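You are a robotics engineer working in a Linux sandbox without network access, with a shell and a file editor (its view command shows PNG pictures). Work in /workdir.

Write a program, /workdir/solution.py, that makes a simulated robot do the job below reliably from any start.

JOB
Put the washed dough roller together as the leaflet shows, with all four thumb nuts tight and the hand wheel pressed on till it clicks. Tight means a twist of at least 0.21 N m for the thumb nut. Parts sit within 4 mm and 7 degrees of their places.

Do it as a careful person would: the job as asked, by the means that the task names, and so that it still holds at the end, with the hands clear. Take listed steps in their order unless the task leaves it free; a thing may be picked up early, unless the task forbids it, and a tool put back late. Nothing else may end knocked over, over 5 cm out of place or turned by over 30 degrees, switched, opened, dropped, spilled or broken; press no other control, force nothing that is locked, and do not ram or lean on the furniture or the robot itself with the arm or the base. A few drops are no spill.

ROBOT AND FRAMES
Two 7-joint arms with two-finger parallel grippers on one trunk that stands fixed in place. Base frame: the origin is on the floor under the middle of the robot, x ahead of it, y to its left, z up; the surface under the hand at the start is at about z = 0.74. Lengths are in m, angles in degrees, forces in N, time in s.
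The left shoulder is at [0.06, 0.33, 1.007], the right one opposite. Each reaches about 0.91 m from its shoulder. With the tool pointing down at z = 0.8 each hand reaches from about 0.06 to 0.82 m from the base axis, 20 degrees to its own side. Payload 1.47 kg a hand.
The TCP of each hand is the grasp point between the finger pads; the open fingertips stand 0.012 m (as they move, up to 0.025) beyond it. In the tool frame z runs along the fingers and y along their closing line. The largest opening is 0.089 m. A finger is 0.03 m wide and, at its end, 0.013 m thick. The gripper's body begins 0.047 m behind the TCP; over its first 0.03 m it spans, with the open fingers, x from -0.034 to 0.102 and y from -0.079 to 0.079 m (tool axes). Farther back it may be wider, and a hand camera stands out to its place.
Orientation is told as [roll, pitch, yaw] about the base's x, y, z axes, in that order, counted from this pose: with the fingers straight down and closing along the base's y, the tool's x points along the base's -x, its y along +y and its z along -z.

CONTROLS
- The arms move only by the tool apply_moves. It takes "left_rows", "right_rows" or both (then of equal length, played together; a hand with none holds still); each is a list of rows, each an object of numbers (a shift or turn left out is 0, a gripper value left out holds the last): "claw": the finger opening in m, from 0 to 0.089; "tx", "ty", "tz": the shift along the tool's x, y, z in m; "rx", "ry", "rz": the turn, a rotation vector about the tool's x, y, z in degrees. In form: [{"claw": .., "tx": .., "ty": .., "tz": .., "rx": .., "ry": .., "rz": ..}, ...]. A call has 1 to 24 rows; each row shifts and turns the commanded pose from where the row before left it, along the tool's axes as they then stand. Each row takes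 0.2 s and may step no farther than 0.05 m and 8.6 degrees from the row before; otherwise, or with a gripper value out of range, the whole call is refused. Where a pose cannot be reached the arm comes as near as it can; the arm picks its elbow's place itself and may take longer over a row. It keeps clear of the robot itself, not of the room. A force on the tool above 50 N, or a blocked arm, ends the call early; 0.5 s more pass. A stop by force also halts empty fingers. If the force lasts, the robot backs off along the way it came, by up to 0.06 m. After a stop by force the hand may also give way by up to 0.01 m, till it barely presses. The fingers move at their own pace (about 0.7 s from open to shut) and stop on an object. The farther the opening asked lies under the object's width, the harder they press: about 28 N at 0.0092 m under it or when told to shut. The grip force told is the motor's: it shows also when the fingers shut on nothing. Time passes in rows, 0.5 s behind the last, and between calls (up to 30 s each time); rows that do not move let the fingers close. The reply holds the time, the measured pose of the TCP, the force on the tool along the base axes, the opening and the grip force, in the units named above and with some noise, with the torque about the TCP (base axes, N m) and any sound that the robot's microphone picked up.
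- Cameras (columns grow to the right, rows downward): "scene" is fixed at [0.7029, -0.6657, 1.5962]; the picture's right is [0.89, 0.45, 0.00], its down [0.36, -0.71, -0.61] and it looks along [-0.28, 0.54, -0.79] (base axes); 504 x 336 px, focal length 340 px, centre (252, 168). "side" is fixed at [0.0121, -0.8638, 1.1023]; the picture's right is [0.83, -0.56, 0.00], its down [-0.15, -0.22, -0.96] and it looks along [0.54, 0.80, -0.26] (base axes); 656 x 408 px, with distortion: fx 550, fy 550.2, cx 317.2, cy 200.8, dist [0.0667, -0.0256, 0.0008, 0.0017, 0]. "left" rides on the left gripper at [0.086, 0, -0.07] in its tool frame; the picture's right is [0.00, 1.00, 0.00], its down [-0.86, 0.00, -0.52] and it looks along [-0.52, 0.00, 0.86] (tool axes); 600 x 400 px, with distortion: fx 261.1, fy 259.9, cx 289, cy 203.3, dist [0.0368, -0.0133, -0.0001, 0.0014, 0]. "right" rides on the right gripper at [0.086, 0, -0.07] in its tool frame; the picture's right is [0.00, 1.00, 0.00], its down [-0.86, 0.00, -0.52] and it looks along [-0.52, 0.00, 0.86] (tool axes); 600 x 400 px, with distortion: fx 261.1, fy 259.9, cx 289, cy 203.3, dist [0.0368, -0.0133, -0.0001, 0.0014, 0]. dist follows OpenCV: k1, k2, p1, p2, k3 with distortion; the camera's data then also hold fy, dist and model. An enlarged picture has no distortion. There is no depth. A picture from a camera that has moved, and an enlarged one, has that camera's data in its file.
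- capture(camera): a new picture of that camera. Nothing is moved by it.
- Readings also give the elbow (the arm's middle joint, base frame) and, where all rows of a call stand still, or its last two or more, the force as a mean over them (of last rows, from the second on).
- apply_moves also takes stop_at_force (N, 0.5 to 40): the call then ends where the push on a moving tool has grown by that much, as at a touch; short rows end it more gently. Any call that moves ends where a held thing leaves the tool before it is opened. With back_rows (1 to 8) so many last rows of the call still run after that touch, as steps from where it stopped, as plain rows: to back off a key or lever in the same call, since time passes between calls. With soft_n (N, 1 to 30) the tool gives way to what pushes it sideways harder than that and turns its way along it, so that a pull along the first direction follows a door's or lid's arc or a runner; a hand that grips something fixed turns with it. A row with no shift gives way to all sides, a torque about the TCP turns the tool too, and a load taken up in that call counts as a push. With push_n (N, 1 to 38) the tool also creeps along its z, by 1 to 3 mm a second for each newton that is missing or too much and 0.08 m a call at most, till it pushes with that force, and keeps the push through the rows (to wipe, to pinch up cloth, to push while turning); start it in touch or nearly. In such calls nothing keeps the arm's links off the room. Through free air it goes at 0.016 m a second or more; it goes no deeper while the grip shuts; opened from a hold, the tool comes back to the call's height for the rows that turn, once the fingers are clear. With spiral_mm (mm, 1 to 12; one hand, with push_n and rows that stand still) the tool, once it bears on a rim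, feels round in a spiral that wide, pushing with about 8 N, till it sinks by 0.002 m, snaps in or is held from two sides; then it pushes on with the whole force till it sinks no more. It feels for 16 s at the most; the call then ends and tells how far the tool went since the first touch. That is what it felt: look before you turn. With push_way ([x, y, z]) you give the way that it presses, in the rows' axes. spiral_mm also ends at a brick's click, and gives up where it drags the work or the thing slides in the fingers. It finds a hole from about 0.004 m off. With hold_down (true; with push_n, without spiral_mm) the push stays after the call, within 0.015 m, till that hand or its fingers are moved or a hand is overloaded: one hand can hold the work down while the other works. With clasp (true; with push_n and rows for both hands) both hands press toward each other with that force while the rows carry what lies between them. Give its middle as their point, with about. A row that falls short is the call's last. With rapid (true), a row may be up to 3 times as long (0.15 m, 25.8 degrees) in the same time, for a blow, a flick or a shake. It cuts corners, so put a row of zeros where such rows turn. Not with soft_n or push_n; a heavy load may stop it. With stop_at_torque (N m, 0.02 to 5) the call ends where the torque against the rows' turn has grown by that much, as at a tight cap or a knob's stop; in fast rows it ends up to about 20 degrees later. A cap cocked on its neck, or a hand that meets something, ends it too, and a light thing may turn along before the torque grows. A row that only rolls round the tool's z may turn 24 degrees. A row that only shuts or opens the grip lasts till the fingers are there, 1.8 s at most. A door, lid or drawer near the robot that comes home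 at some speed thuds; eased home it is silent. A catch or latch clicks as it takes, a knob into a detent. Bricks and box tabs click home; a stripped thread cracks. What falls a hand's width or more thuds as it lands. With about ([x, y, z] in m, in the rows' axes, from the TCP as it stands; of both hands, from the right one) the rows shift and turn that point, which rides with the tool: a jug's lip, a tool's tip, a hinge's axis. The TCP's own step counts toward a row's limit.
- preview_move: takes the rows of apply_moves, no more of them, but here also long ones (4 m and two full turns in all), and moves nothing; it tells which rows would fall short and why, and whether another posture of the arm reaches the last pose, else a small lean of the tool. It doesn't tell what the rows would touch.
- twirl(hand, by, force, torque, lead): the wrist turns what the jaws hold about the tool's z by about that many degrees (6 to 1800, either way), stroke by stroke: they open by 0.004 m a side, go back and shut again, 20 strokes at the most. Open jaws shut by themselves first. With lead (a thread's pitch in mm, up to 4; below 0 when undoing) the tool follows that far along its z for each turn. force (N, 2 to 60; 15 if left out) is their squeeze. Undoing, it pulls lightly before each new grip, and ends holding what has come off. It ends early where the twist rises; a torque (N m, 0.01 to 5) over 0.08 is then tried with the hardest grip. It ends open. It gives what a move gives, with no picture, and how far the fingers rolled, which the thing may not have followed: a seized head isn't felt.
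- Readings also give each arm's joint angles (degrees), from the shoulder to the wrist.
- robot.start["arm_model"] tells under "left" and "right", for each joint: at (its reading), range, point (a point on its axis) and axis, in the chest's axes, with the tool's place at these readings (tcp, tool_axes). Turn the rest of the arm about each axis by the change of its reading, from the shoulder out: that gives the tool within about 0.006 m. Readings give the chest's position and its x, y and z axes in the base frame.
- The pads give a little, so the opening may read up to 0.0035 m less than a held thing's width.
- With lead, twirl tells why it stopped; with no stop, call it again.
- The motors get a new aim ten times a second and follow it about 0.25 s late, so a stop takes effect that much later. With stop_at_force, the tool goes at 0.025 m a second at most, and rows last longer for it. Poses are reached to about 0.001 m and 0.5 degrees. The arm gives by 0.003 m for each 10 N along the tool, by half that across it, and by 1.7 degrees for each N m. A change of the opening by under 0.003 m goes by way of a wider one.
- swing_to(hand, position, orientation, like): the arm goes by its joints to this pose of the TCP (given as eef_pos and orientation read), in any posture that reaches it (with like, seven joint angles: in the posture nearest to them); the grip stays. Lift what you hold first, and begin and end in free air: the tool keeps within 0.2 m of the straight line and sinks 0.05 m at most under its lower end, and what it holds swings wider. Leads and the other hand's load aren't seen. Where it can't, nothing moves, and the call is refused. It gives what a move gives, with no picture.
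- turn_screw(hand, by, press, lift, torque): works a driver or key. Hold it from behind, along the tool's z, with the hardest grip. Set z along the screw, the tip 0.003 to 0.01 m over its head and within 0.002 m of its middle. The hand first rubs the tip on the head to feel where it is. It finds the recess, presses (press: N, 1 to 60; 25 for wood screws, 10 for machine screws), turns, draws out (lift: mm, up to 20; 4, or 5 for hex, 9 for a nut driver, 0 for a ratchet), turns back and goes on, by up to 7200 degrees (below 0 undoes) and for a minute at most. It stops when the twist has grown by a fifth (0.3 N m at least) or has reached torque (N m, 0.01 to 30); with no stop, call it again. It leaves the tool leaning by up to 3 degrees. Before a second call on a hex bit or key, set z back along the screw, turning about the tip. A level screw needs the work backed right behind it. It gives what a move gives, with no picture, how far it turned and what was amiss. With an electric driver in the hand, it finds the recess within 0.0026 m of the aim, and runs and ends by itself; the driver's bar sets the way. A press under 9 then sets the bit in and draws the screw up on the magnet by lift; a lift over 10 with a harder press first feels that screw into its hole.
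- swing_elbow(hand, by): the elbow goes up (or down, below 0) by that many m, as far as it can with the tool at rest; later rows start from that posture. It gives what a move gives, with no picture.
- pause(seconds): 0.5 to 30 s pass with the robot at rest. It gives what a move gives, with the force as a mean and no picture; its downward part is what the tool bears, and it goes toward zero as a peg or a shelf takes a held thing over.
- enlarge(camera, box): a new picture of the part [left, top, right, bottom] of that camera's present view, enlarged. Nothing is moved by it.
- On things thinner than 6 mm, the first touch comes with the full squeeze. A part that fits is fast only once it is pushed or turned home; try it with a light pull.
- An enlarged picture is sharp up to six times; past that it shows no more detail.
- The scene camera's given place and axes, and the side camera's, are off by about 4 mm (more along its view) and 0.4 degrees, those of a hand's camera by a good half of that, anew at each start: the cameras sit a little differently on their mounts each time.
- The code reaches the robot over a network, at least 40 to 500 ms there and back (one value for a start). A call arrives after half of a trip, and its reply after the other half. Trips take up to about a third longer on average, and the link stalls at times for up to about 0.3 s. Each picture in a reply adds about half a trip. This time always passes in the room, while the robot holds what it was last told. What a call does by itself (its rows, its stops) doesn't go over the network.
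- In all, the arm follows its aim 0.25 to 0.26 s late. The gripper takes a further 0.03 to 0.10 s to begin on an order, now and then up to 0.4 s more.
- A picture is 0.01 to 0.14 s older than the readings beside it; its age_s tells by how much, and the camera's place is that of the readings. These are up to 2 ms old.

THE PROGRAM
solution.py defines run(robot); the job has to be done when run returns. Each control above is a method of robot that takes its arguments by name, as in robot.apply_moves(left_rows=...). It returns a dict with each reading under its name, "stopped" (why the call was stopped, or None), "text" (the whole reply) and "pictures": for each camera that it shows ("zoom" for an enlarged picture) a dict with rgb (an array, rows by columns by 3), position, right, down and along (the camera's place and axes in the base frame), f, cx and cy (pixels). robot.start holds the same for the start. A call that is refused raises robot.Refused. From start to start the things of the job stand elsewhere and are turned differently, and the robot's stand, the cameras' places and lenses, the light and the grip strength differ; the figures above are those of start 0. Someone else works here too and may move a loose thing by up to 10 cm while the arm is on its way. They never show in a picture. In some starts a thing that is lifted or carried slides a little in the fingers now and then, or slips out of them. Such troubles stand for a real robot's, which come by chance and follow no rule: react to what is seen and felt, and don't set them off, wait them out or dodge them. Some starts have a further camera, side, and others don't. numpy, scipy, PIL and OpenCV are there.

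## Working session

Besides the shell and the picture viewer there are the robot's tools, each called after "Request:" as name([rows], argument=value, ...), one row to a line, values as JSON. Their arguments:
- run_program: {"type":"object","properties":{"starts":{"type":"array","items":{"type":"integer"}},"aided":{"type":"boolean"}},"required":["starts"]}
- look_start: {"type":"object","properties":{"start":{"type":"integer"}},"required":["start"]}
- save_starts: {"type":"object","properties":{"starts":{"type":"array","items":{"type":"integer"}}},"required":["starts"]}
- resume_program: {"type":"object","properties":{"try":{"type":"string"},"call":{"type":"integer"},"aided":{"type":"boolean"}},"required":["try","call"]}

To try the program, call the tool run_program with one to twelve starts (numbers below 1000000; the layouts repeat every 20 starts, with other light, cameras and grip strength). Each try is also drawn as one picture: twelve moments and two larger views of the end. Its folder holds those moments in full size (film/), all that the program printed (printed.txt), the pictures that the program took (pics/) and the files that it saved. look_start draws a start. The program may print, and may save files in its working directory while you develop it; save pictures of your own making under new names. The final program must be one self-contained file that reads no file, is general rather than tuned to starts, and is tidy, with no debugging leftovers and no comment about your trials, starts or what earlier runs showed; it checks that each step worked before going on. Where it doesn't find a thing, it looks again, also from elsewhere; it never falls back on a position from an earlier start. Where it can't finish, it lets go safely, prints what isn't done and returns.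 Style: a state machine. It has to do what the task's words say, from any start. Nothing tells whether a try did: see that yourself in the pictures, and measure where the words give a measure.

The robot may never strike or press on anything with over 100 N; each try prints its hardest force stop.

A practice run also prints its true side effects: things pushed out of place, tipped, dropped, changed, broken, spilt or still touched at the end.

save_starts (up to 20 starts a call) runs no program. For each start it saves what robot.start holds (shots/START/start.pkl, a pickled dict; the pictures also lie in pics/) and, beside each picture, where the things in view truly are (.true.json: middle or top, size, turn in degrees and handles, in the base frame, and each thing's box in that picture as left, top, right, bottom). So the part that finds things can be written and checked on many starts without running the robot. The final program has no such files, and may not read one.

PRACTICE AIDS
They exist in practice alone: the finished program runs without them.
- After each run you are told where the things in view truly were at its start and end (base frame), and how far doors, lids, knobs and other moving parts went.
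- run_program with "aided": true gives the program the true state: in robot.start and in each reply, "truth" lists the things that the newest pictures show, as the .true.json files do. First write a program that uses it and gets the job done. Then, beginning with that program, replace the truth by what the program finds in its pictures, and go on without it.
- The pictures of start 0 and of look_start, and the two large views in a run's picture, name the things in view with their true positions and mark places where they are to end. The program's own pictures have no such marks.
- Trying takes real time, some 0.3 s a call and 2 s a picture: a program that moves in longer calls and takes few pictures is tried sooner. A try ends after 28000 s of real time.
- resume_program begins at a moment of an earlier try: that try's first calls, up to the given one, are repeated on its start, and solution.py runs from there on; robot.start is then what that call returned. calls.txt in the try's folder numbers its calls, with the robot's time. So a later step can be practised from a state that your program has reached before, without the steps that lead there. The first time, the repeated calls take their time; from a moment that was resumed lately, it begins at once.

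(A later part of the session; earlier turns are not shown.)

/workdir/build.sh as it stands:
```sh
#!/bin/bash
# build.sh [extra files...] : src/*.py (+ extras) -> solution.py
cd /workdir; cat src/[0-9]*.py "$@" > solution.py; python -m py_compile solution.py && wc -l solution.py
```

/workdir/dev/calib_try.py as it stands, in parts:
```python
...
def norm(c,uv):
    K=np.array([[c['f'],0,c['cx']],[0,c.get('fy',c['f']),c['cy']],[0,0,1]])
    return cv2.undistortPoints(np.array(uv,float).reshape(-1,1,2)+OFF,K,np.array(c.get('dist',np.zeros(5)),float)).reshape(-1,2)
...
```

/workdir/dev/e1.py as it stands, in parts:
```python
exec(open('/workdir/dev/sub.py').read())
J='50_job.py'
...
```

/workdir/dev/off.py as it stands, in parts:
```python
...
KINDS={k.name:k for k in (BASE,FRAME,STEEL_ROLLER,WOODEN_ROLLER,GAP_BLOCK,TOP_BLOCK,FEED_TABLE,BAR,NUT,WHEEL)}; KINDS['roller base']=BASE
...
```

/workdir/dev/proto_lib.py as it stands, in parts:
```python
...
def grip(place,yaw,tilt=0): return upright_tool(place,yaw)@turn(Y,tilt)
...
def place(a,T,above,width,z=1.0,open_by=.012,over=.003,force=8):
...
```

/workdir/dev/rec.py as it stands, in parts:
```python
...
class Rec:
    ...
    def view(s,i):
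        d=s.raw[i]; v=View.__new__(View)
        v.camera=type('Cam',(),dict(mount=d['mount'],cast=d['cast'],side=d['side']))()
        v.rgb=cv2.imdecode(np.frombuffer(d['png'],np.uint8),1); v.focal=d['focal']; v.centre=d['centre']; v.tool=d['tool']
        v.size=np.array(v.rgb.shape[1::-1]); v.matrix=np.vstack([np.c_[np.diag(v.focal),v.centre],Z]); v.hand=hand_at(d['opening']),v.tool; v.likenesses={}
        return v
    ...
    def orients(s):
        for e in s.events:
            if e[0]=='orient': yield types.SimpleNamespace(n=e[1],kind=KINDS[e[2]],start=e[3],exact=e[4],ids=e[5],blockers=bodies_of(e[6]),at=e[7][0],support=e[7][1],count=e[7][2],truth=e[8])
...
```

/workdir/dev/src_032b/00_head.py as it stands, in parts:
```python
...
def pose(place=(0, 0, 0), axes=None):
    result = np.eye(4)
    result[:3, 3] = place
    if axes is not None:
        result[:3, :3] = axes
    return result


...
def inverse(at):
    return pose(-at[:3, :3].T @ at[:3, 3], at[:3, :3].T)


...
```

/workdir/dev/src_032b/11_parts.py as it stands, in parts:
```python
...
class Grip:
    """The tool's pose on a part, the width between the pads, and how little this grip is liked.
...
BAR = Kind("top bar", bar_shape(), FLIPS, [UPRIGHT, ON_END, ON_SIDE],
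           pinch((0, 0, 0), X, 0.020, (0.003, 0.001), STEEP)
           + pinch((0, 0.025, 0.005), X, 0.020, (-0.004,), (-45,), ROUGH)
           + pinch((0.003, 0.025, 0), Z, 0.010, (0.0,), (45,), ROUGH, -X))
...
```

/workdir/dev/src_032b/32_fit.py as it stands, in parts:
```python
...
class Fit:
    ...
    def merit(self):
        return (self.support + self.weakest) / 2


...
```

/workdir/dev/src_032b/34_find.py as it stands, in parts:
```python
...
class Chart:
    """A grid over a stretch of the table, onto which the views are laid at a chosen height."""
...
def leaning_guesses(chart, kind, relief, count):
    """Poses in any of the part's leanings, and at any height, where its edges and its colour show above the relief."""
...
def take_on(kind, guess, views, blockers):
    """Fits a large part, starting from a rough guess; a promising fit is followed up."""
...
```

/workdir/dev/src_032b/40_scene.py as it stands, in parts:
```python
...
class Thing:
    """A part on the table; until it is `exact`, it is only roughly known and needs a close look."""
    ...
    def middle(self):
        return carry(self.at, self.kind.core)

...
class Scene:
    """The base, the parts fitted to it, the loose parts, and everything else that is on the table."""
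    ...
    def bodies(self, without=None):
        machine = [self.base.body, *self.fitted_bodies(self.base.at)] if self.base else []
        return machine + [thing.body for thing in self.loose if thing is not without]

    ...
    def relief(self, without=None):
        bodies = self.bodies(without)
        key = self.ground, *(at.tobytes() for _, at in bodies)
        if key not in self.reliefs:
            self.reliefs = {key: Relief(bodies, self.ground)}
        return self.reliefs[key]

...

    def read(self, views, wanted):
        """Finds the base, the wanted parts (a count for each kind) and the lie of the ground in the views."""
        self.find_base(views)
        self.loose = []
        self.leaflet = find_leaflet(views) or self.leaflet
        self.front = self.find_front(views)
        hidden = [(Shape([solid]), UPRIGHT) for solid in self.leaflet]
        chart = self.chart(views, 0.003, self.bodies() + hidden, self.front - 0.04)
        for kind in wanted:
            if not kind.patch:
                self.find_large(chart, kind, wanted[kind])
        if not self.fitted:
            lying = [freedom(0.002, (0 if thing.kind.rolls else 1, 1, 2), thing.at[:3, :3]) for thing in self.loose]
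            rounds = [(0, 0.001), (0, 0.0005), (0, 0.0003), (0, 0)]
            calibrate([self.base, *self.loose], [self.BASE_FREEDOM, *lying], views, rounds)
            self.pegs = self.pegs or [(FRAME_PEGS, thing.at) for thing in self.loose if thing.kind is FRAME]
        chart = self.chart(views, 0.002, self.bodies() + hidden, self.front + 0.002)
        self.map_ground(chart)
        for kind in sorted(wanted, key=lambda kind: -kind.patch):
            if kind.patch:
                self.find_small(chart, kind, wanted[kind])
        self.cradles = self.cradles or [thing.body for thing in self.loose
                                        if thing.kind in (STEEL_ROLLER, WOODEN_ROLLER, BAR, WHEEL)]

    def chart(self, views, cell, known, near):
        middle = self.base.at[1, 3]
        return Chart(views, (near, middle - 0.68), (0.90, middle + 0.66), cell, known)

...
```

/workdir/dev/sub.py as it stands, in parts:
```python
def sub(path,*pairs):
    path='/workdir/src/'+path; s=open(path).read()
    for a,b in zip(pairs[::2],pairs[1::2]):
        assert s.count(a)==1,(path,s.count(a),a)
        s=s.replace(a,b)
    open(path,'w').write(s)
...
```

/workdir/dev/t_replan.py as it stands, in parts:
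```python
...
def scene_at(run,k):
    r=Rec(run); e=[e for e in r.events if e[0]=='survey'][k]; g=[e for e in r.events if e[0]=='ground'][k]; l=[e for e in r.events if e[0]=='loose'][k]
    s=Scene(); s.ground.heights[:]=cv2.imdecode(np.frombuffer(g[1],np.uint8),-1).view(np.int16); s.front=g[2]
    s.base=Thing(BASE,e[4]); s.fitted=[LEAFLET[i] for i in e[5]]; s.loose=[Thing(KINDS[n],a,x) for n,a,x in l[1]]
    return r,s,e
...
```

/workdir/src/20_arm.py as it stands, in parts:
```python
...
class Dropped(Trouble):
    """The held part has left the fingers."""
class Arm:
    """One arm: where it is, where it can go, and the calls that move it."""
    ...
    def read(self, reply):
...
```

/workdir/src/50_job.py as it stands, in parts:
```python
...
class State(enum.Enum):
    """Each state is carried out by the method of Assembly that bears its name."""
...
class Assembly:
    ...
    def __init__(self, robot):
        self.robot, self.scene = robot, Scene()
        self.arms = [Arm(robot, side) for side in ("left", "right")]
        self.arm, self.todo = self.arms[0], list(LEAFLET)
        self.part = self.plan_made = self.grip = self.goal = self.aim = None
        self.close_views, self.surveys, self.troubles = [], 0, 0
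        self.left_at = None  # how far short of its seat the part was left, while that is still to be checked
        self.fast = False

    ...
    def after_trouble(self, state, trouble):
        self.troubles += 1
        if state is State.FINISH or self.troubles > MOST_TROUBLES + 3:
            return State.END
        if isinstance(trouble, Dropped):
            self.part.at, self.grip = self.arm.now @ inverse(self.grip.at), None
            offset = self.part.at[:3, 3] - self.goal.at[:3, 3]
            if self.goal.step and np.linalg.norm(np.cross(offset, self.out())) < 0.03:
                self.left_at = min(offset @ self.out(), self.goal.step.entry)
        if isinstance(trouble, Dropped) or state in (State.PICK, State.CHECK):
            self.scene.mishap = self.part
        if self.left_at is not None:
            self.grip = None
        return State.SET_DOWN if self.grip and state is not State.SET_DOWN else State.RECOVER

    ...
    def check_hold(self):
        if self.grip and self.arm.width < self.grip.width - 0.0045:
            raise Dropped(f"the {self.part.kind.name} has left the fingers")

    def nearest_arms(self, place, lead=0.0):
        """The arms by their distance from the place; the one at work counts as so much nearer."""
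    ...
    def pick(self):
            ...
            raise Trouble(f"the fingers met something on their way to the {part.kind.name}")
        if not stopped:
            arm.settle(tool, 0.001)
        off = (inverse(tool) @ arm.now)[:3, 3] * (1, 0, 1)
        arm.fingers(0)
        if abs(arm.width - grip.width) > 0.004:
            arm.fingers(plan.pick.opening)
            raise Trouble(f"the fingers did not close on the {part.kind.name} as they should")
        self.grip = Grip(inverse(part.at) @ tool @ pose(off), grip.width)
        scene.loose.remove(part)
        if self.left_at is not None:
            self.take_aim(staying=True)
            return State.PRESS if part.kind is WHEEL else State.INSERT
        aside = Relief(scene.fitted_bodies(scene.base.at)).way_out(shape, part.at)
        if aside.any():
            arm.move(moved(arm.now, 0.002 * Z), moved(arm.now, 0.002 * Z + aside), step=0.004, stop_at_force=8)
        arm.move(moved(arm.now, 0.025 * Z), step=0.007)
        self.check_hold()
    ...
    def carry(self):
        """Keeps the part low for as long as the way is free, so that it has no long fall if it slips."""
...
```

```bash
cd /workdir; sed -n 355,376p runs/032_start271/log.txt | cut -c1-200; cat > dev/t_271.py <<'EOF'
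__name__='x'; exec(open('/workdir/dev/t_replan.py').read().split("if len(sys.argv)>3")[0])
run='032_start271'; R=Rec(run)
true=[o for o in R.orients() if o.n==702][0].at
for k in range(2,8):
    r,s,e=scene_at(run,k); views=[r.view(i) for i in e[2]]
    s.loose=[t for t in s.loose if t.kind is not BAR]
    f=take_on(BAR,true,views,s.bodies())
    out=f"{k} {len(views)} true merit {f.merit():.2f} sup {f.support:.2f} n {f.count}"
    for c in ((.6,.133),(.61,.25),(.615,.32)):
        t0=time.time()
        near=Chart(views,np.array(c)-.17,np.array(c)+.17,.004)
        gs=leaning_guesses(near,BAR,s.relief(),24)
        fs=[take_on(BAR,g,views,s.bodies()) for g in gs]
        b=max(range(len(fs)),key=lambda i:fs[i].merit())
        out+=f" | {c}: best#{b} merit {fs[b].merit():.2f} d {1000*np.linalg.norm(carry(fs[b].at,BAR.core)-carry(true,BAR.core)):.0f} {time.time()-t0:.0f}s"
    print(out,flush=True)
EOF
timeout 500 python dev/t_271.py
```

```text
  509.8   816 #257      r 6r  p[ 582.4 -433.8  808.1] o[-19.2  -9.5 133.2] F[-0.2  0.1  0. ] T[0.0, -0.01, 0.0] w27.6 e[ 21.9 -38.5 125.2] 
  509.8   816 #257 CARRY top block
  512.2   821 #258      r 7r  p[ 582.7 -433.9  955.9] o[-19.2  -9.5 133.2] F[-0.5  0.1  0.4] T[-0.01, 0.02, 0.03] w0.0 e[ 16.7 -36.6 128.2] heard: thud KEY heard
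  512.2   821 #258 TROUBLE carry Dropped('the top block has left the fingers')
  512.2   821 #258 RECOVER top block
  513.2   822 #259      r 6r  p[ 582.5 -433.6  955.7] o[-19.3  -9.5 133.2] F[0.7 0.7 0.9] T[-0.02, 0.0, -0.01] w0.0 e[ 16.6 -36.6 128.2] stopped in row 1 (right hand): the held thing left the tool; th
  513.2   822 #259 SURVEY top block
  516.5   826 #260      r 0r {'hand': 'right', 'position': [0.6080833822101099, -0.33128717013889647, 1.0477559581436808], 'orientation': [0.0, -7.999999999999998, -80.0], 'like': [3.2115518590973062,
  518.3   828 #261      r 1r  p[ 607.7 -331.5 1047.7] o[ -0.2  -8.1 -79.9] F[-0.1 -0.1 -0.1] T[-0.02, -0.03, -0.03] w88.6 e[ 18.  -32.8 128.2] 
  520.8   832 #263      r 0r {'hand': 'right', 'position': [0.40366469068918553, -0.428300863189927, 1.0547496462123396], 'orientation': [0.0, 7.999999999999986, -149.99999999999997], 'like': [-19.748
  525.1   838 #265      r 0r {'hand': 'right', 'position': [0.39881809175321364, -0.15682254282871383, 1.055305474002727], 'orientation': [1.2722218725854067e-14, 4.999999999999981, 120.00000000000001
  527.4   842 #267      r 0r {'hand': 'right', 'position': [0.5577787390840977, -0.058061195106105176, 1.055305474002727], 'orientation': [0.0, 4.999999999999995, 160.0], 'like': [30.212014580073674, 
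  531.9   848 #269      r 0r {'hand': 'right', 'position': [0.6021967649817136, -0.10998245496542218, 1.0422192374278645], 'orientation': [0.0, -12.000000000000018, -49.99999999999999], 'like': [26.63
  534.9   852 #271      r 0r {'hand': 'right', 'position': [0.24, -0.5, 1.08], 'orientation': [0.0, -1.2722218725854067e-14, -163.3634229583833], 'like': [-43.34765181479565, -45.25351136913889, 6.609
  538.1   854 #272      l 0r {'hand': 'left', 'position': [0.6080833822101099, 0.25354783421483157, 1.0477559581436808], 'orientation': [0.0, -7.999999999999998, 80.0], 'like': [11.307167909219517, 14
  540.2   856 #273      l 1r  p[ 607.7  253.6 1048.1] o[ 0.  -8.  80.1] F[ 0.1 -0.1 -0. ] T[-0.02, -0.02, -0.03] w88.3 e[ 18.3  31.1 127.8] 
  542.6   858 #275      l 0r {'hand': 'left', 'position': [0.40366469068918553, 0.3505615272658621, 1.0547496462123396], 'orientation': [0.0, 7.999999999999986, 150.0], 'like': [-6.472020472388158, -3
  546.8   862 #277      l 0r {'hand': 'left', 'position': [0.3988180917532137, 0.07908320690464891, 1.055305474002727], 'orientation': [0.0, 4.999999999999981, -120.00000000000001], 'like': [39.229152
  549.1   864 #279      l 0r {'hand': 'left', 'position': [0.5577787390840977, -0.019678140817959773, 1.055305474002727], 'orientation': [0.0, 4.999999999999981, -160.0], 'like': [36.72005300300902, 2
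  553.6   870 #281      l 0r {'hand': 'left', 'position': [0.6021967649817136, 0.03224311904135725, 1.0422192374278645], 'orientation': [0.0, -12.000000000000018, 49.99999999999999], 'like': [33.32074
  553.6   872 #282   fit find_base base v10 sup 0.54 n 534 d[-0.1  0.  -0. ] r[ 0.   0.  -0.1] 
  553.6   876 #282   scene [('base', [508, -39, 746]), ('top bar', [616, 385, 762]), ('top bar', [616, 235, 761]), ('hand wheel', [556, -337, 775]), ('thumb nut', [388, -161, 756]), ('thumb nut', [450
2 10 true merit 0.49 sup 0.51 n 1014 | (0.6, 0.133): best#8 merit 0.18 d 264 6s | (0.61, 0.25): best#3 merit 0.47 d 2 4s | (0.615, 0.32): best#5 merit 0.34 d 3 4s
3 20 true merit 0.49 sup 0.52 n 1959 | (0.6, 0.133): best#17 merit 0.23 d 162 6s | (0.61, 0.25): best#2 merit 0.49 d 2 6s | (0.615, 0.32): best#3 merit 0.49 d 2 6s
4 10 true merit 0.51 sup 0.55 n 907 | (0.6, 0.133): best#12 merit 0.24 d 214 4s | (0.61, 0.25): best#13 merit 0.22 d 207 4s | (0.615, 0.32): best#10 merit 0.21 d 200 4s
5 20 true merit 0.50 sup 0.52 n 1911 | (0.6, 0.133): best#17 merit 0.19 d 161 6s | (0.61, 0.25): best#13 merit 0.49 d 1 7s | (0.615, 0.32): best#6 merit 0.50 d 1 5s
6 10 true merit 0.52 sup 0.55 n 957 | (0.6, 0.133): best#12 merit 0.29 d 285 5s | (0.61, 0.25): best#2 merit 0.52 d 1 5s | (0.615, 0.32): best#3 merit 0.26 d 4 4s
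7 20 true merit 0.49 sup 0.53 n 1879 | (0.6, 0.133): best#0 merit 0.19 d 208 6s | (0.61, 0.25): best#14 merit 0.25 d 3 6s | (0.615, 0.32): best#11 merit 0.25 d 3 6s
```

Request:
run_program(starts=[282])

```text
start 282: the program ran to its end; ended at 100 s after 50 calls; force stops 0; side effects: none; picture: runs/035_start282/film.png
truly, at the start (base frame, m): roller base middle [0.42, 0.16, 0.821], turned -90.0 degrees; steel roller middle [0.333, 0.448, 0.769], turned 180.0 degrees; wooden roller middle [0.408, 0.459, 0.769], turned 180.0 degrees; side frame middle [0.51, -0.04, 0.81], turned -90.0 degrees; gap block middle [0.295, -0.314, 0.756], turned 25.0 degrees; top block middle [0.292, 0.11, 0.753], turned 156.0 degrees; top bar middle [0.568, 0.533, 0.761], turned 180.0 degrees; feed table middle [0.511, 0.566, 0.762], turned 92.0 degrees; side frame middle [0.51, -0.11, 0.81], turned -90.0 degrees; gap block middle [0.276, -0.26, 0.756], turned 146.0 degrees; top block middle [0.424, -0.054, 0.762], turned 25.0 degrees; top bar middle [0.567, 0.383, 0.761], turned 180.0 degrees; feed table middle [0.487, 0.377, 0.762], turned -90.0 degrees; hand wheel middle [0.511, -0.212, 0.775], turned 178.0 degrees; thumb nut middle [0.437, -0.309, 0.747], turned -173.0 degrees; thumb nut middle [0.583, 0.219, 0.747], turned 101.0 degrees
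truly, at the end (base frame, m): roller base middle [0.42, 0.16, 0.821], turned -90.0 degrees; steel roller middle [0.333, 0.448, 0.769], turned 180.0 degrees; wooden roller middle [0.408, 0.459, 0.769], turned 180.0 degrees; side frame middle [0.42, 0.246, 0.815], turned -90.0 degrees; gap block middle [0.295, -0.314, 0.756], turned 25.0 degrees; top block middle [0.292, 0.11, 0.753], turned 156.0 degrees; top bar middle [0.568, 0.533, 0.761], turned 180.0 degrees; feed table middle [0.511, 0.566, 0.762], turned 92.0 degrees; side frame middle [0.51, -0.11, 0.81], turned -90.0 degrees; gap block middle [0.276, -0.26, 0.756], turned 146.0 degrees; top block middle [0.424, -0.054, 0.762], turned 25.0 degrees; top bar middle [0.567, 0.383, 0.761], turned 180.0 degrees; feed table middle [0.487, 0.377, 0.762], turned -90.0 degrees; hand wheel middle [0.511, -0.212, 0.775], turned 178.0 degrees; thumb nut middle [0.437, -0.309, 0.747], turned -173.0 degrees; thumb nut middle [0.583, 0.219, 0.747], turned 101.0 degrees
Not done: 1 x side frame
Not done: 1 x steel roller
Not done: 2 x gap block
Not done: 2 x feed table
Not done: 1 x wooden roller
Not done: 2 x top block
Not done: 2 x top bar
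Not done: 4 x thumb nut
Not done: 1 x hand wheel
sim 100 s, real 146 s, cpu 16 s, 50 calls, 230 MB
```

```bash
cd /workdir; cat runs/035_start282/printed.txt | head -20; grep -n -E "flip|UNW" -r runs/035_start282/*.txt | head; head -14 runs/035_start282/log.txt | cut -c1-330; tail -30 solution.py
```

```text
Not done: 1 x side frame
Not done: 1 x steel roller
Not done: 2 x gap block
Not done: 2 x feed table
Not done: 1 x wooden roller
Not done: 2 x top block
Not done: 2 x top bar
Not done: 4 x thumb nut
Not done: 1 x hand wheel
sim 100 s, real 146 s, cpu 16 s, 50 calls, 230 MB
    0.0     0 #0 SURVEY None
    3.4     4 #1      r 0r {'hand': 'right', 'position': [0.24, -0.5, 1.08], 'orientation': [0.0, -1.2722218725854067e-14, -163.41204128738562], 'like': [-43.395585126911286, -45.256136082807394, -5.252884841104589e-14, 135.44959215570864, 0.003158797730634363, 89.79955957414447, -59.98748232248231]} p[ 240.2 -499.7 1079.8] o[  
    5.5     6 #2      l 0r {'hand': 'left', 'position': [0.5, 0.48483550423726907, 1.0538996212986047], 'orientation': [-6.3611093629270335e-15, 9.99999999999999, 90.0], 'like': [-23.990246493670007, 0.5419066316438135, 9.193790876105477e-16, 101.67523554744464, 9.224984927441717, 81.99550503461764, -115.6122433660122]} p[ 500.1
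    8.8    10 #4      l 0r {'hand': 'left', 'position': [0.4906177641121089, 0.40981911905942425, 1.0538996212986047], 'orientation': [0.0, 9.99999999999999, -169.99999999999997], 'like': [-10.534337759489192, -16.208957234243467, 1.2722218725854067e-14, 121.99191640786425, 0.11033073418430549, 64.22584649114279, -0.571163132660
   12.0    15 #6      l 0r {'hand': 'left', 'position': [0.5, 0.16012586132095116, 1.0543116616630377], 'orientation': [0.0, -1.2722218725854067e-14, -90.0], 'like': [21.136437138563434, -1.6684959676464861, -4.174478019420866e-15, 104.4774414446264, 0.005916831777818361, 77.19940349206414, 111.13669775310468]} p[ 500.1  159.3 1
   15.3    20 #8      l 0r {'hand': 'left', 'position': [0.5154007895700784, 0.10878784192029367, 1.0509257477915226], 'orientation': [0.0, -5.000000000000007, 150.0], 'like': [26.0944012857191, 9.70437827080551, -3.0066180973209813e-15, 90.35133527989018, -0.33546526042627733, 84.94115228476394, -3.861223473676709]} p[ 515.1  1
   18.4    24 #10      l 0r {'hand': 'left', 'position': [0.4885307757437033, 0.0821902187530609, 1.037098700069693], 'orientation': [-3.1805546814635168e-15, -15.000000000000021, 30.000000000000004], 'like': [35.925140473429785, -2.2304438523646875, -3.975693351829396e-16, 110.29566997211288, -14.983931183102612, 66.40410203696
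   20.8    27 #12      l 0r {'hand': 'left', 'position': [0.24, 0.45, 1.08], 'orientation': [0.0, -1.2722218725854067e-14, 153.69742068039437], 'like': [-33.69783415755597, -51.67711835238503, 1.5107634736951704e-14, 138.40520361508447, 0.0066270951983184515, 93.28026052264875, -59.99802946509545]} p[ 239.8  450.1 1079.7] o[ -0.
   23.5    30 #13      r 0r {'hand': 'right', 'position': [0.5, -0.214835504237269, 1.0538996212986047], 'orientation': [6.3611093629270335e-15, 9.99999999999999, -90.0], 'like': [9.796219188419837, -6.54668942853619, -1.1330726052713779e-14, 110.70570265670203, 10.253041989319135, 74.35081939818222, -82.8559711350009]} p[ 499.7
   27.7    35 #15      r 0r {'hand': 'right', 'position': [0.4906177641121089, -0.13981911905942426, 1.0538996212986047], 'orientation': [-1.2722218725854067e-14, 9.99999999999999, 170.0], 'like': [26.50863266149285, -8.285032294903422, -6.0629323615398285e-15, 113.93304521950465, -6.474510663923801, 66.40595400418907, 38.689834
   30.6    38 #17      r 0r {'hand': 'right', 'position': [0.5, 0.10987413867904886, 1.0543116616630377], 'orientation': [0.0, -1.2722218725854067e-14, 90.0], 'like': [44.987982468109685, 32.79490758549548, -3.379339349054986e-14, 57.428649287107206, 0.007682788880777303, 89.76945820674385, 134.98377065994214]} p[ 499.7  109.9 1
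   36.2    45 #19      r 0r {'hand': 'right', 'position': [0.4821561471096645, 0.1801049704265431, 1.037098700069693], 'orientation': [3.1805546814635168e-15, -15.000000000000021, -30.000000000000004], 'like': [55.94655015912095, 43.04971713006812, 5.093857107031413e-14, 45.07379341369, -14.95110823989217, 90.75933203181846, -94
   36.2    47 #20   fit find_base base v11 sup 0.41 n 1848 d[1.  2.7 0. ] r[ 0.   0.  -0.1] 
   36.2    47 #20   fit find_base base v11 sup 0.12 n 1926 d[ 0.9 -8.   0. ] r[ 0.   0.  -0.3] 
    setattr(Assembly, name, g)
for _s in State:
    if _s is not State.END: _wrap(_s.name.lower())
def run(robot):
    try: Assembly(_Proxy(robot)).run()
    except Exception:
        _L(_tb.format_exc()); print(_tb.format_exc()[-900:])
    print(f"sim {_S['t']:.0f} s, real {_tm.time()-_S['t0']:.0f} s, cpu {_tm.process_time():.0f} s, {_S['n']} calls, {_rs.getrusage(0).ru_maxrss//1000} MB")
    _log.close(); _rec.close()

STOP_AFTER = 1
_init = Assembly.__init__
def _i(self, robot):
    _init(self, robot)
    for arm in self.arms:
        self.work_with(arm)
        g = upright_tool((0.45, arm.sign * 0.36, 1.05), 180 - arm.sign * 40); a = np.array(arm.posture(g)); a[4:] = 170, -a[5], wrapped(a[6] + 180)
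        try:
            arm.read(robot.swing_to(hand=arm.side, position=g[:3, 3].tolist(), orientation=orientation_of(g), like=a.tolist()))
        except robot.Refused as e: print('refused', e)
        print('flip', arm.side, arm.angles)
        arm.move(at_height(arm.now, 0.99))
        print('low', arm.side, arm.angles)
        if arm.side == 'left':
            self.cross(arm, self.home(arm)); print('home', arm.angles)
_unw = Arm.unwind
def _u(self):
    a = self.angles.copy(); _unw(self)
    if (a != self.angles).any(): print('UNWOUND', self.side, a, '->', self.angles, self.now[:3, 3] * 1000)
Arm.unwind = _u
```

```bash
cd /workdir; grep -n -B8 -A2 "the top bar has left" runs/032_start271/log.txt | sed -E "s/\{'hand.*\]\}//" | cut -c1-260; grep -n "mishap" src/*.py dev/*.py | cut -c1-200
```

```text
456-  653.9  1021 #337   fit pick top bar v[79] sup 0.81 n 168 d[ 0.  -0.  -0.1] r[-0.  0. -0.] 
457-  657.6  1023 #338      l 8r {'stop_at_force': 5} p[613.5 384.6 790. ] o[  3.8  -0.1 -90.3] F[ 0.1  0.2 -0.1] T[0.0, 0.01, 0.02] w38.1 e[ 24.3  34.5 124.2] 
458-  659.4  1024 #339      l 5r {'stop_at_force': 5} p[614.3 383.7 782.7] o[  3.8  -0.1 -89.8] F[-0.   0.4 -0.3] T[0.03, 0.01, 0.01] w38.1 e[ 24.3  34.6 123.6] 
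459-  660.9  1025 #340      l 3r  p[614.  384.5 783. ] o[  3.8  -0.1 -89.8] F[-0.3  0.   0. ] T[0.03, 0.0, -0.02] w38.1 e[ 24.3  34.6 123.6] 
460-  662.3  1027 #341      l 1r  p[613.9 384.5 783. ] o[  3.8   0.  -89.8] F[0.1 0.1 0.2] T[0.01, 0.0, 0.03] w20.4 e[ 24.3  34.6 123.6] 
461-  664.3  1030 #342      l 6r  p[612.6 385.6 807.7] o[  3.8  -0.1 -89.8] F[-0.3 -0.1 -0.3] T[0.0, 0.0, -0.01] w20.4 e[ 23.1  34.4 125.1] 
462-  664.3  1030 #342 CARRY top bar
463-  666.8  1034 #343      l 0r  p[606.6 156.  845. ] o[ -0.1   1.7 174.5] F[-0.5 -1.2  0. ] T[0.13, -0.07, 0.01] w0.0 e[ 22.7  27.9 124.8] stopped (left hand): the held thing left the tool; the commanded pose is now the measured one 
464:  666.8  1034 #343 TROUBLE carry Dropped('the top bar has left the fingers')
465-  666.8  1034 #343 RECOVER top bar
466-  670.5  1038 #344      l 14r  p[ 607.1  158.5 1008.9] o[ -0.2   1.7 174.8] F[0.1 0.2 0.1] T[0.0, -0.03, 0.01] w0.0 e[ 19.2  29.1 127.2] 
src/40_scene.py:37:        self.mishap = None  # the part that last went astray, where it was last known to be
src/40_scene.py:131:        First come those lying flat, then those leaning near a mishap; at last the best so far has to do.
src/40_scene.py:137:        if self.mishap:
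src/40_scene.py:138:            near = Chart(chart.views, self.mishap.middle[:2] - 0.17, self.mishap.middle[:2] + 0.17, 0.004)
src/40_scene.py:160:        """Takes the best patches on the ground; after a mishap with such a part, also those on the machine."""
src/40_scene.py:165:        if self.mishap and self.mishap.kind is kind:
src/50_job.py:73:            self.scene.mishap = self.part
dev/all.py:1425:        self.mishap = None  # the part that last went astray, where it was last known to be
dev/all.py:1519:        First come those lying flat, then those leaning near a mishap; at last the best so far has to do.
dev/all.py:1525:        if self.mishap:
dev/all.py:1526:            near = Chart(chart.views, self.mishap.middle[:2] - 0.17, self.mishap.middle[:2] + 0.17, 0.004)
dev/all.py:1548:        """Takes the best patches on the ground; after a mishap with such a part, also those on the machine."""
dev/all.py:1553:        if self.mishap and self.mishap.kind is kind:
dev/all.py:1840:            self.scene.mishap = self.part
dev/t_drop3.py:6:    s,views,wanted,truth,was=survey_of(spec); s.mishap=Thing(KINDS[kn],pose((p[0]+.03,p[1]-.03,.9))); t0=time.time(); s.read(views,wanted)
dev/t_n3.py:16:                s.mishap=Thing(kind,UPRIGHT) if k and kind.name==list(e[3])[0] else None
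dev/t_sup2.py:15:        s,views,wanted,truth,was=survey_of(spec); s.mishap=Thing(KINDS[kn],pose((p[0]+.03,p[1]-.03,.9))); s.read(views,big); dump(spec,truth)
```

```bash
cd /workdir; cat > /tmp/e2.py <<'EOF'
exec(open('/workdir/dev/sub.py').read())
sub('40_scene.py',
'''        self.mishap = None  # the part that last went astray, where it was last known to be
''',
'''        self.astray, self.mishaps = None, []  # the kind of part that was last lost, and places to look for such
''',
'''    def read(self, views, wanted):
''',
'''    def lose(self, part, way_back):
        """Notes that the part went astray where it was last taken to be, or on its way there."""
        way = part.middle + np.linspace(0 * way_back, way_back, 1 + round(np.linalg.norm(way_back[:2]) / 0.12))
        earlier = [place for place in self.mishaps if np.linalg.norm((way - place)[:, :2], axis=1).min() > 0.08]
        self.astray, self.mishaps = part.kind, [*way, *earlier][:6]

    def read(self, views, wanted):
''',
'''        if self.mishap:
            near = Chart(chart.views, self.mishap.middle[:2] - 0.17, self.mishap.middle[:2] + 0.17, 0.004)
''',
'''        for place in self.mishaps:
            near = Chart(chart.views, place[:2] - 0.17, place[:2] + 0.17, 0.004)
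''',
'''        if self.mishap and self.mishap.kind is kind:
''',
'''        if kind is self.astray:
''')
sub('50_job.py',
'''        self.part = self.plan_made = self.grip = self.goal = self.aim = None
''',
'''        self.part = self.plan_made = self.grip = self.goal = self.aim = self.last_held = None
''',
'''                self.left_at = min(offset @ self.out(), self.goal.step.entry)
        if isinstance(trouble, Dropped) or state in (State.PICK, State.CHECK):
            self.scene.mishap = self.part
''',
'''                self.left_at = min(offset @ self.out(), self.goal.step.entry)
            self.scene.lose(self.part, (self.last_held - self.arm.now)[:3, 3])
        elif state in (State.PICK, State.CHECK):
            self.scene.lose(self.part, np.zeros(3))
''',
'''            raise Dropped(f"the {self.part.kind.name} has left the fingers")
''',
'''            raise Dropped(f"the {self.part.kind.name} has left the fingers")
        self.last_held = self.arm.now
''',
'''        self.grip = Grip(inverse(part.at) @ tool @ pose(off), grip.width)
''',
'''        self.grip, self.last_held = Grip(inverse(part.at) @ tool @ pose(off), grip.width), arm.now
''')
EOF
python /tmp/e2.py; echo "Assembly.__init__ = _i" >> dev/t_flipx.py; sed -n 1,12p dev/off.py | cut -c1-200; head -5 dev/t_mc.py | cut -c1-200
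cat > dev/t_271b.py <<'EOF'
__name__='x'; exec(open('/workdir/dev/t_replan.py').read().split("if len(sys.argv)>3")[0])
run='032_start271'; R=Rec(run)
true=[o for o in R.orients() if o.n==702][0].at
for k in map(int,sys.argv[1:]):
    r,s,e=scene_at(run,k); views=[r.view(i) for i in e[2]]
    s.lose(Thing(BAR,pose((.6066,.156,.825))),np.array([.006,.2296,-.037]))
    t0=time.time(); s.read(views,collections.Counter({KINDS[n]:c for n,c in e[3].items()}))
    print(k,len(views),[(round(1000*np.linalg.norm(t.middle-carry(true,BAR.core))),t.exact) for t in s.loose if t.kind is BAR],f'{time.time()-t0:.0f}s',flush=True)
EOF
nproc; (python dev/t_271b.py 2 3 4 5 > /tmp/a.txt 2>&1 & python dev/t_271b.py 6 7 8 9 > /tmp/b.txt 2>&1 & python dev/t_271b.py 10 11 12 13 > /tmp/c.txt 2>&1; wait); cat /tmp/a.txt /tmp/b.txt /tmp/c.txt; ./build.sh dev/shim.py dev/t_flipx.py
```

```text
"""offline helpers: load a survey, draw overlays"""
import pickle,time,glob,sys,types,os,json
open('/workdir/dev/all.py','w').write(''.join(open(f).read() for f in sorted(glob.glob('/workdir/src/[0-9]*.py'))))
exec(compile(open('/workdir/dev/all.py').read(),'/workdir/dev/all.py','exec'))
from PIL import Image
np.set_printoptions(suppress=True,precision=2,linewidth=170)
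KINDS={k.name:k for k in (BASE,FRAME,STEEL_ROLLER,WOODEN_ROLLER,GAP_BLOCK,TOP_BLOCK,FEED_TABLE,BAR,NUT,WHEEL)}; KINDS['roller base']=BASE
def load(path):
    d=pickle.load(open(path,'rb'))
    rb=types.SimpleNamespace(start=d['start'])
    arms={h:Arm(rb,h) for h in ('left','right')}; views=[]; truth={}
    for h,p,rd,tr in d['views']:
"""Monte-Carlo of the planner: t_mc.py mode n [kinds]; mode: open (every rest, open table) | near (against the base) | on (on the assembly)"""
exec(open('/workdir/dev/rec.py').read())
def scene_of(run,k=0):
    r=Rec(run); g=[e for e in r.events if e[0]=='ground'][k]; s=Scene()
    s.ground.heights[:]=cv2.imdecode(np.frombuffer(g[1],np.uint8),-1).view(np.int16); s.front=g[2]
2
2 10 [(2, np.True_)] 30s
3 20 [(2, np.True_)] 46s
4 10 [(2, np.True_)] 40s
5 20 [(1, np.True_)] 58s
6 10 [(2, np.True_)] 34s
7 20 [(3, np.False_)] 57s
8 10 [(1, np.True_)] 45s
9 20 [(2, np.True_)] 41s
10 10 [(838, np.False_)] 34s
11 20 [(2, np.True_)] 42s
12 10 [(1, np.True_)] 34s
13 20 [(1, np.False_)] 60s
2440 solution.py
```

Request:
run_program(starts=[282])

```text
start 282: the program ran to its end; ended at 130 s after 59 calls; force stops 0; side effects: none; picture: runs/036_start282/film.png
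truly, at the start (base frame, m): roller base middle [0.42, 0.16, 0.821], turned -90.0 degrees; steel roller middle [0.333, 0.448, 0.769], turned 180.0 degrees; wooden roller middle [0.408, 0.459, 0.769], turned 180.0 degrees; side frame middle [0.51, -0.04, 0.81], turned -90.0 degrees; gap block middle [0.295, -0.314, 0.756], turned 25.0 degrees; top block middle [0.292, 0.11, 0.753], turned 156.0 degrees; top bar middle [0.568, 0.533, 0.761], turned 180.0 degrees; feed table middle [0.511, 0.566, 0.762], turned 92.0 degrees; side frame middle [0.51, -0.11, 0.81], turned -90.0 degrees; gap block middle [0.276, -0.26, 0.756], turned 146.0 degrees; top block middle [0.424, -0.054, 0.762], turned 25.0 degrees; top bar middle [0.567, 0.383, 0.761], turned 180.0 degrees; feed table middle [0.487, 0.377, 0.762], turned -90.0 degrees; hand wheel middle [0.511, -0.212, 0.775], turned 178.0 degrees; thumb nut middle [0.437, -0.309, 0.747], turned -173.0 degrees; thumb nut middle [0.583, 0.219, 0.747], turned 101.0 degrees
truly, at the end (base frame, m): roller base middle [0.42, 0.16, 0.821], turned -90.0 degrees; steel roller middle [0.333, 0.448, 0.769], turned 180.0 degrees; wooden roller middle [0.408, 0.459, 0.769], turned 180.0 degrees; side frame middle [0.421, 0.246, 0.815], turned -90.0 degrees; gap block middle [0.295, -0.314, 0.756], turned 25.0 degrees; top block middle [0.292, 0.11, 0.753], turned 156.0 degrees; top bar middle [0.568, 0.533, 0.761], turned 180.0 degrees; feed table middle [0.511, 0.566, 0.762], turned 92.0 degrees; side frame middle [0.51, -0.11, 0.81], turned -90.0 degrees; gap block middle [0.276, -0.26, 0.756], turned 146.0 degrees; top block middle [0.424, -0.054, 0.762], turned 25.0 degrees; top bar middle [0.567, 0.383, 0.761], turned 180.0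 degrees; feed table middle [0.487, 0.377, 0.762], turned -90.0 degrees; hand wheel middle [0.511, -0.212, 0.775], turned 178.0 degrees; thumb nut middle [0.437, -0.309, 0.747], turned -173.0 degrees; thumb nut middle [0.583, 0.219, 0.747], turned 101.0 degrees
flip left [-20.3  13.5  19.6  87.3 175.7 -79.9 139.7]
low left [-20.2  13.9  19.1  96.6 175.5 -70.3 140. ]
UNWOUND left [-20.2  13.9  19.1  96.6 175.5 -70.3 140. ] -> [ -0.3 -18.5   0.2 112.7   0.1  85.7  -0.2] [ 440.5  330.2 1107.1]
home [-33.6 -51.5  -0.2 138.3   0.   93.4  60. ]
flip right [-20.6  13.4  20.2  87.6 175.5 -79.8 139.9]
low right [-20.6  14.   19.7  96.6 175.2 -70.2 140.1]
UNWOUND right [-20.6  14.   19.7  96.6 175.2 -70.2 140.1] -> [  0.6 -18.8  -0.5 113.1  -0.3  85.5   0.3] [ 439.7 -330.4 1106.5]
Not done: 1 x side frame
Not done: 1 x steel roller
Not done: 2 x gap block
Not done: 2 x feed table
Not done: 1 x wooden roller
Not done: 2 x top block
Not done: 2 x top bar
Not done: 4 x thumb nut
Not done: 1 x hand wheel
sim 130 s, real 178 s, cpu 12 s, 59 calls, 227 MB
```

```bash
cd /workdir; cp -r src dev/src_037; ./build.sh dev/shim.py; awk 'length>120' src/*.py
```

```text
2418 solution.py
```

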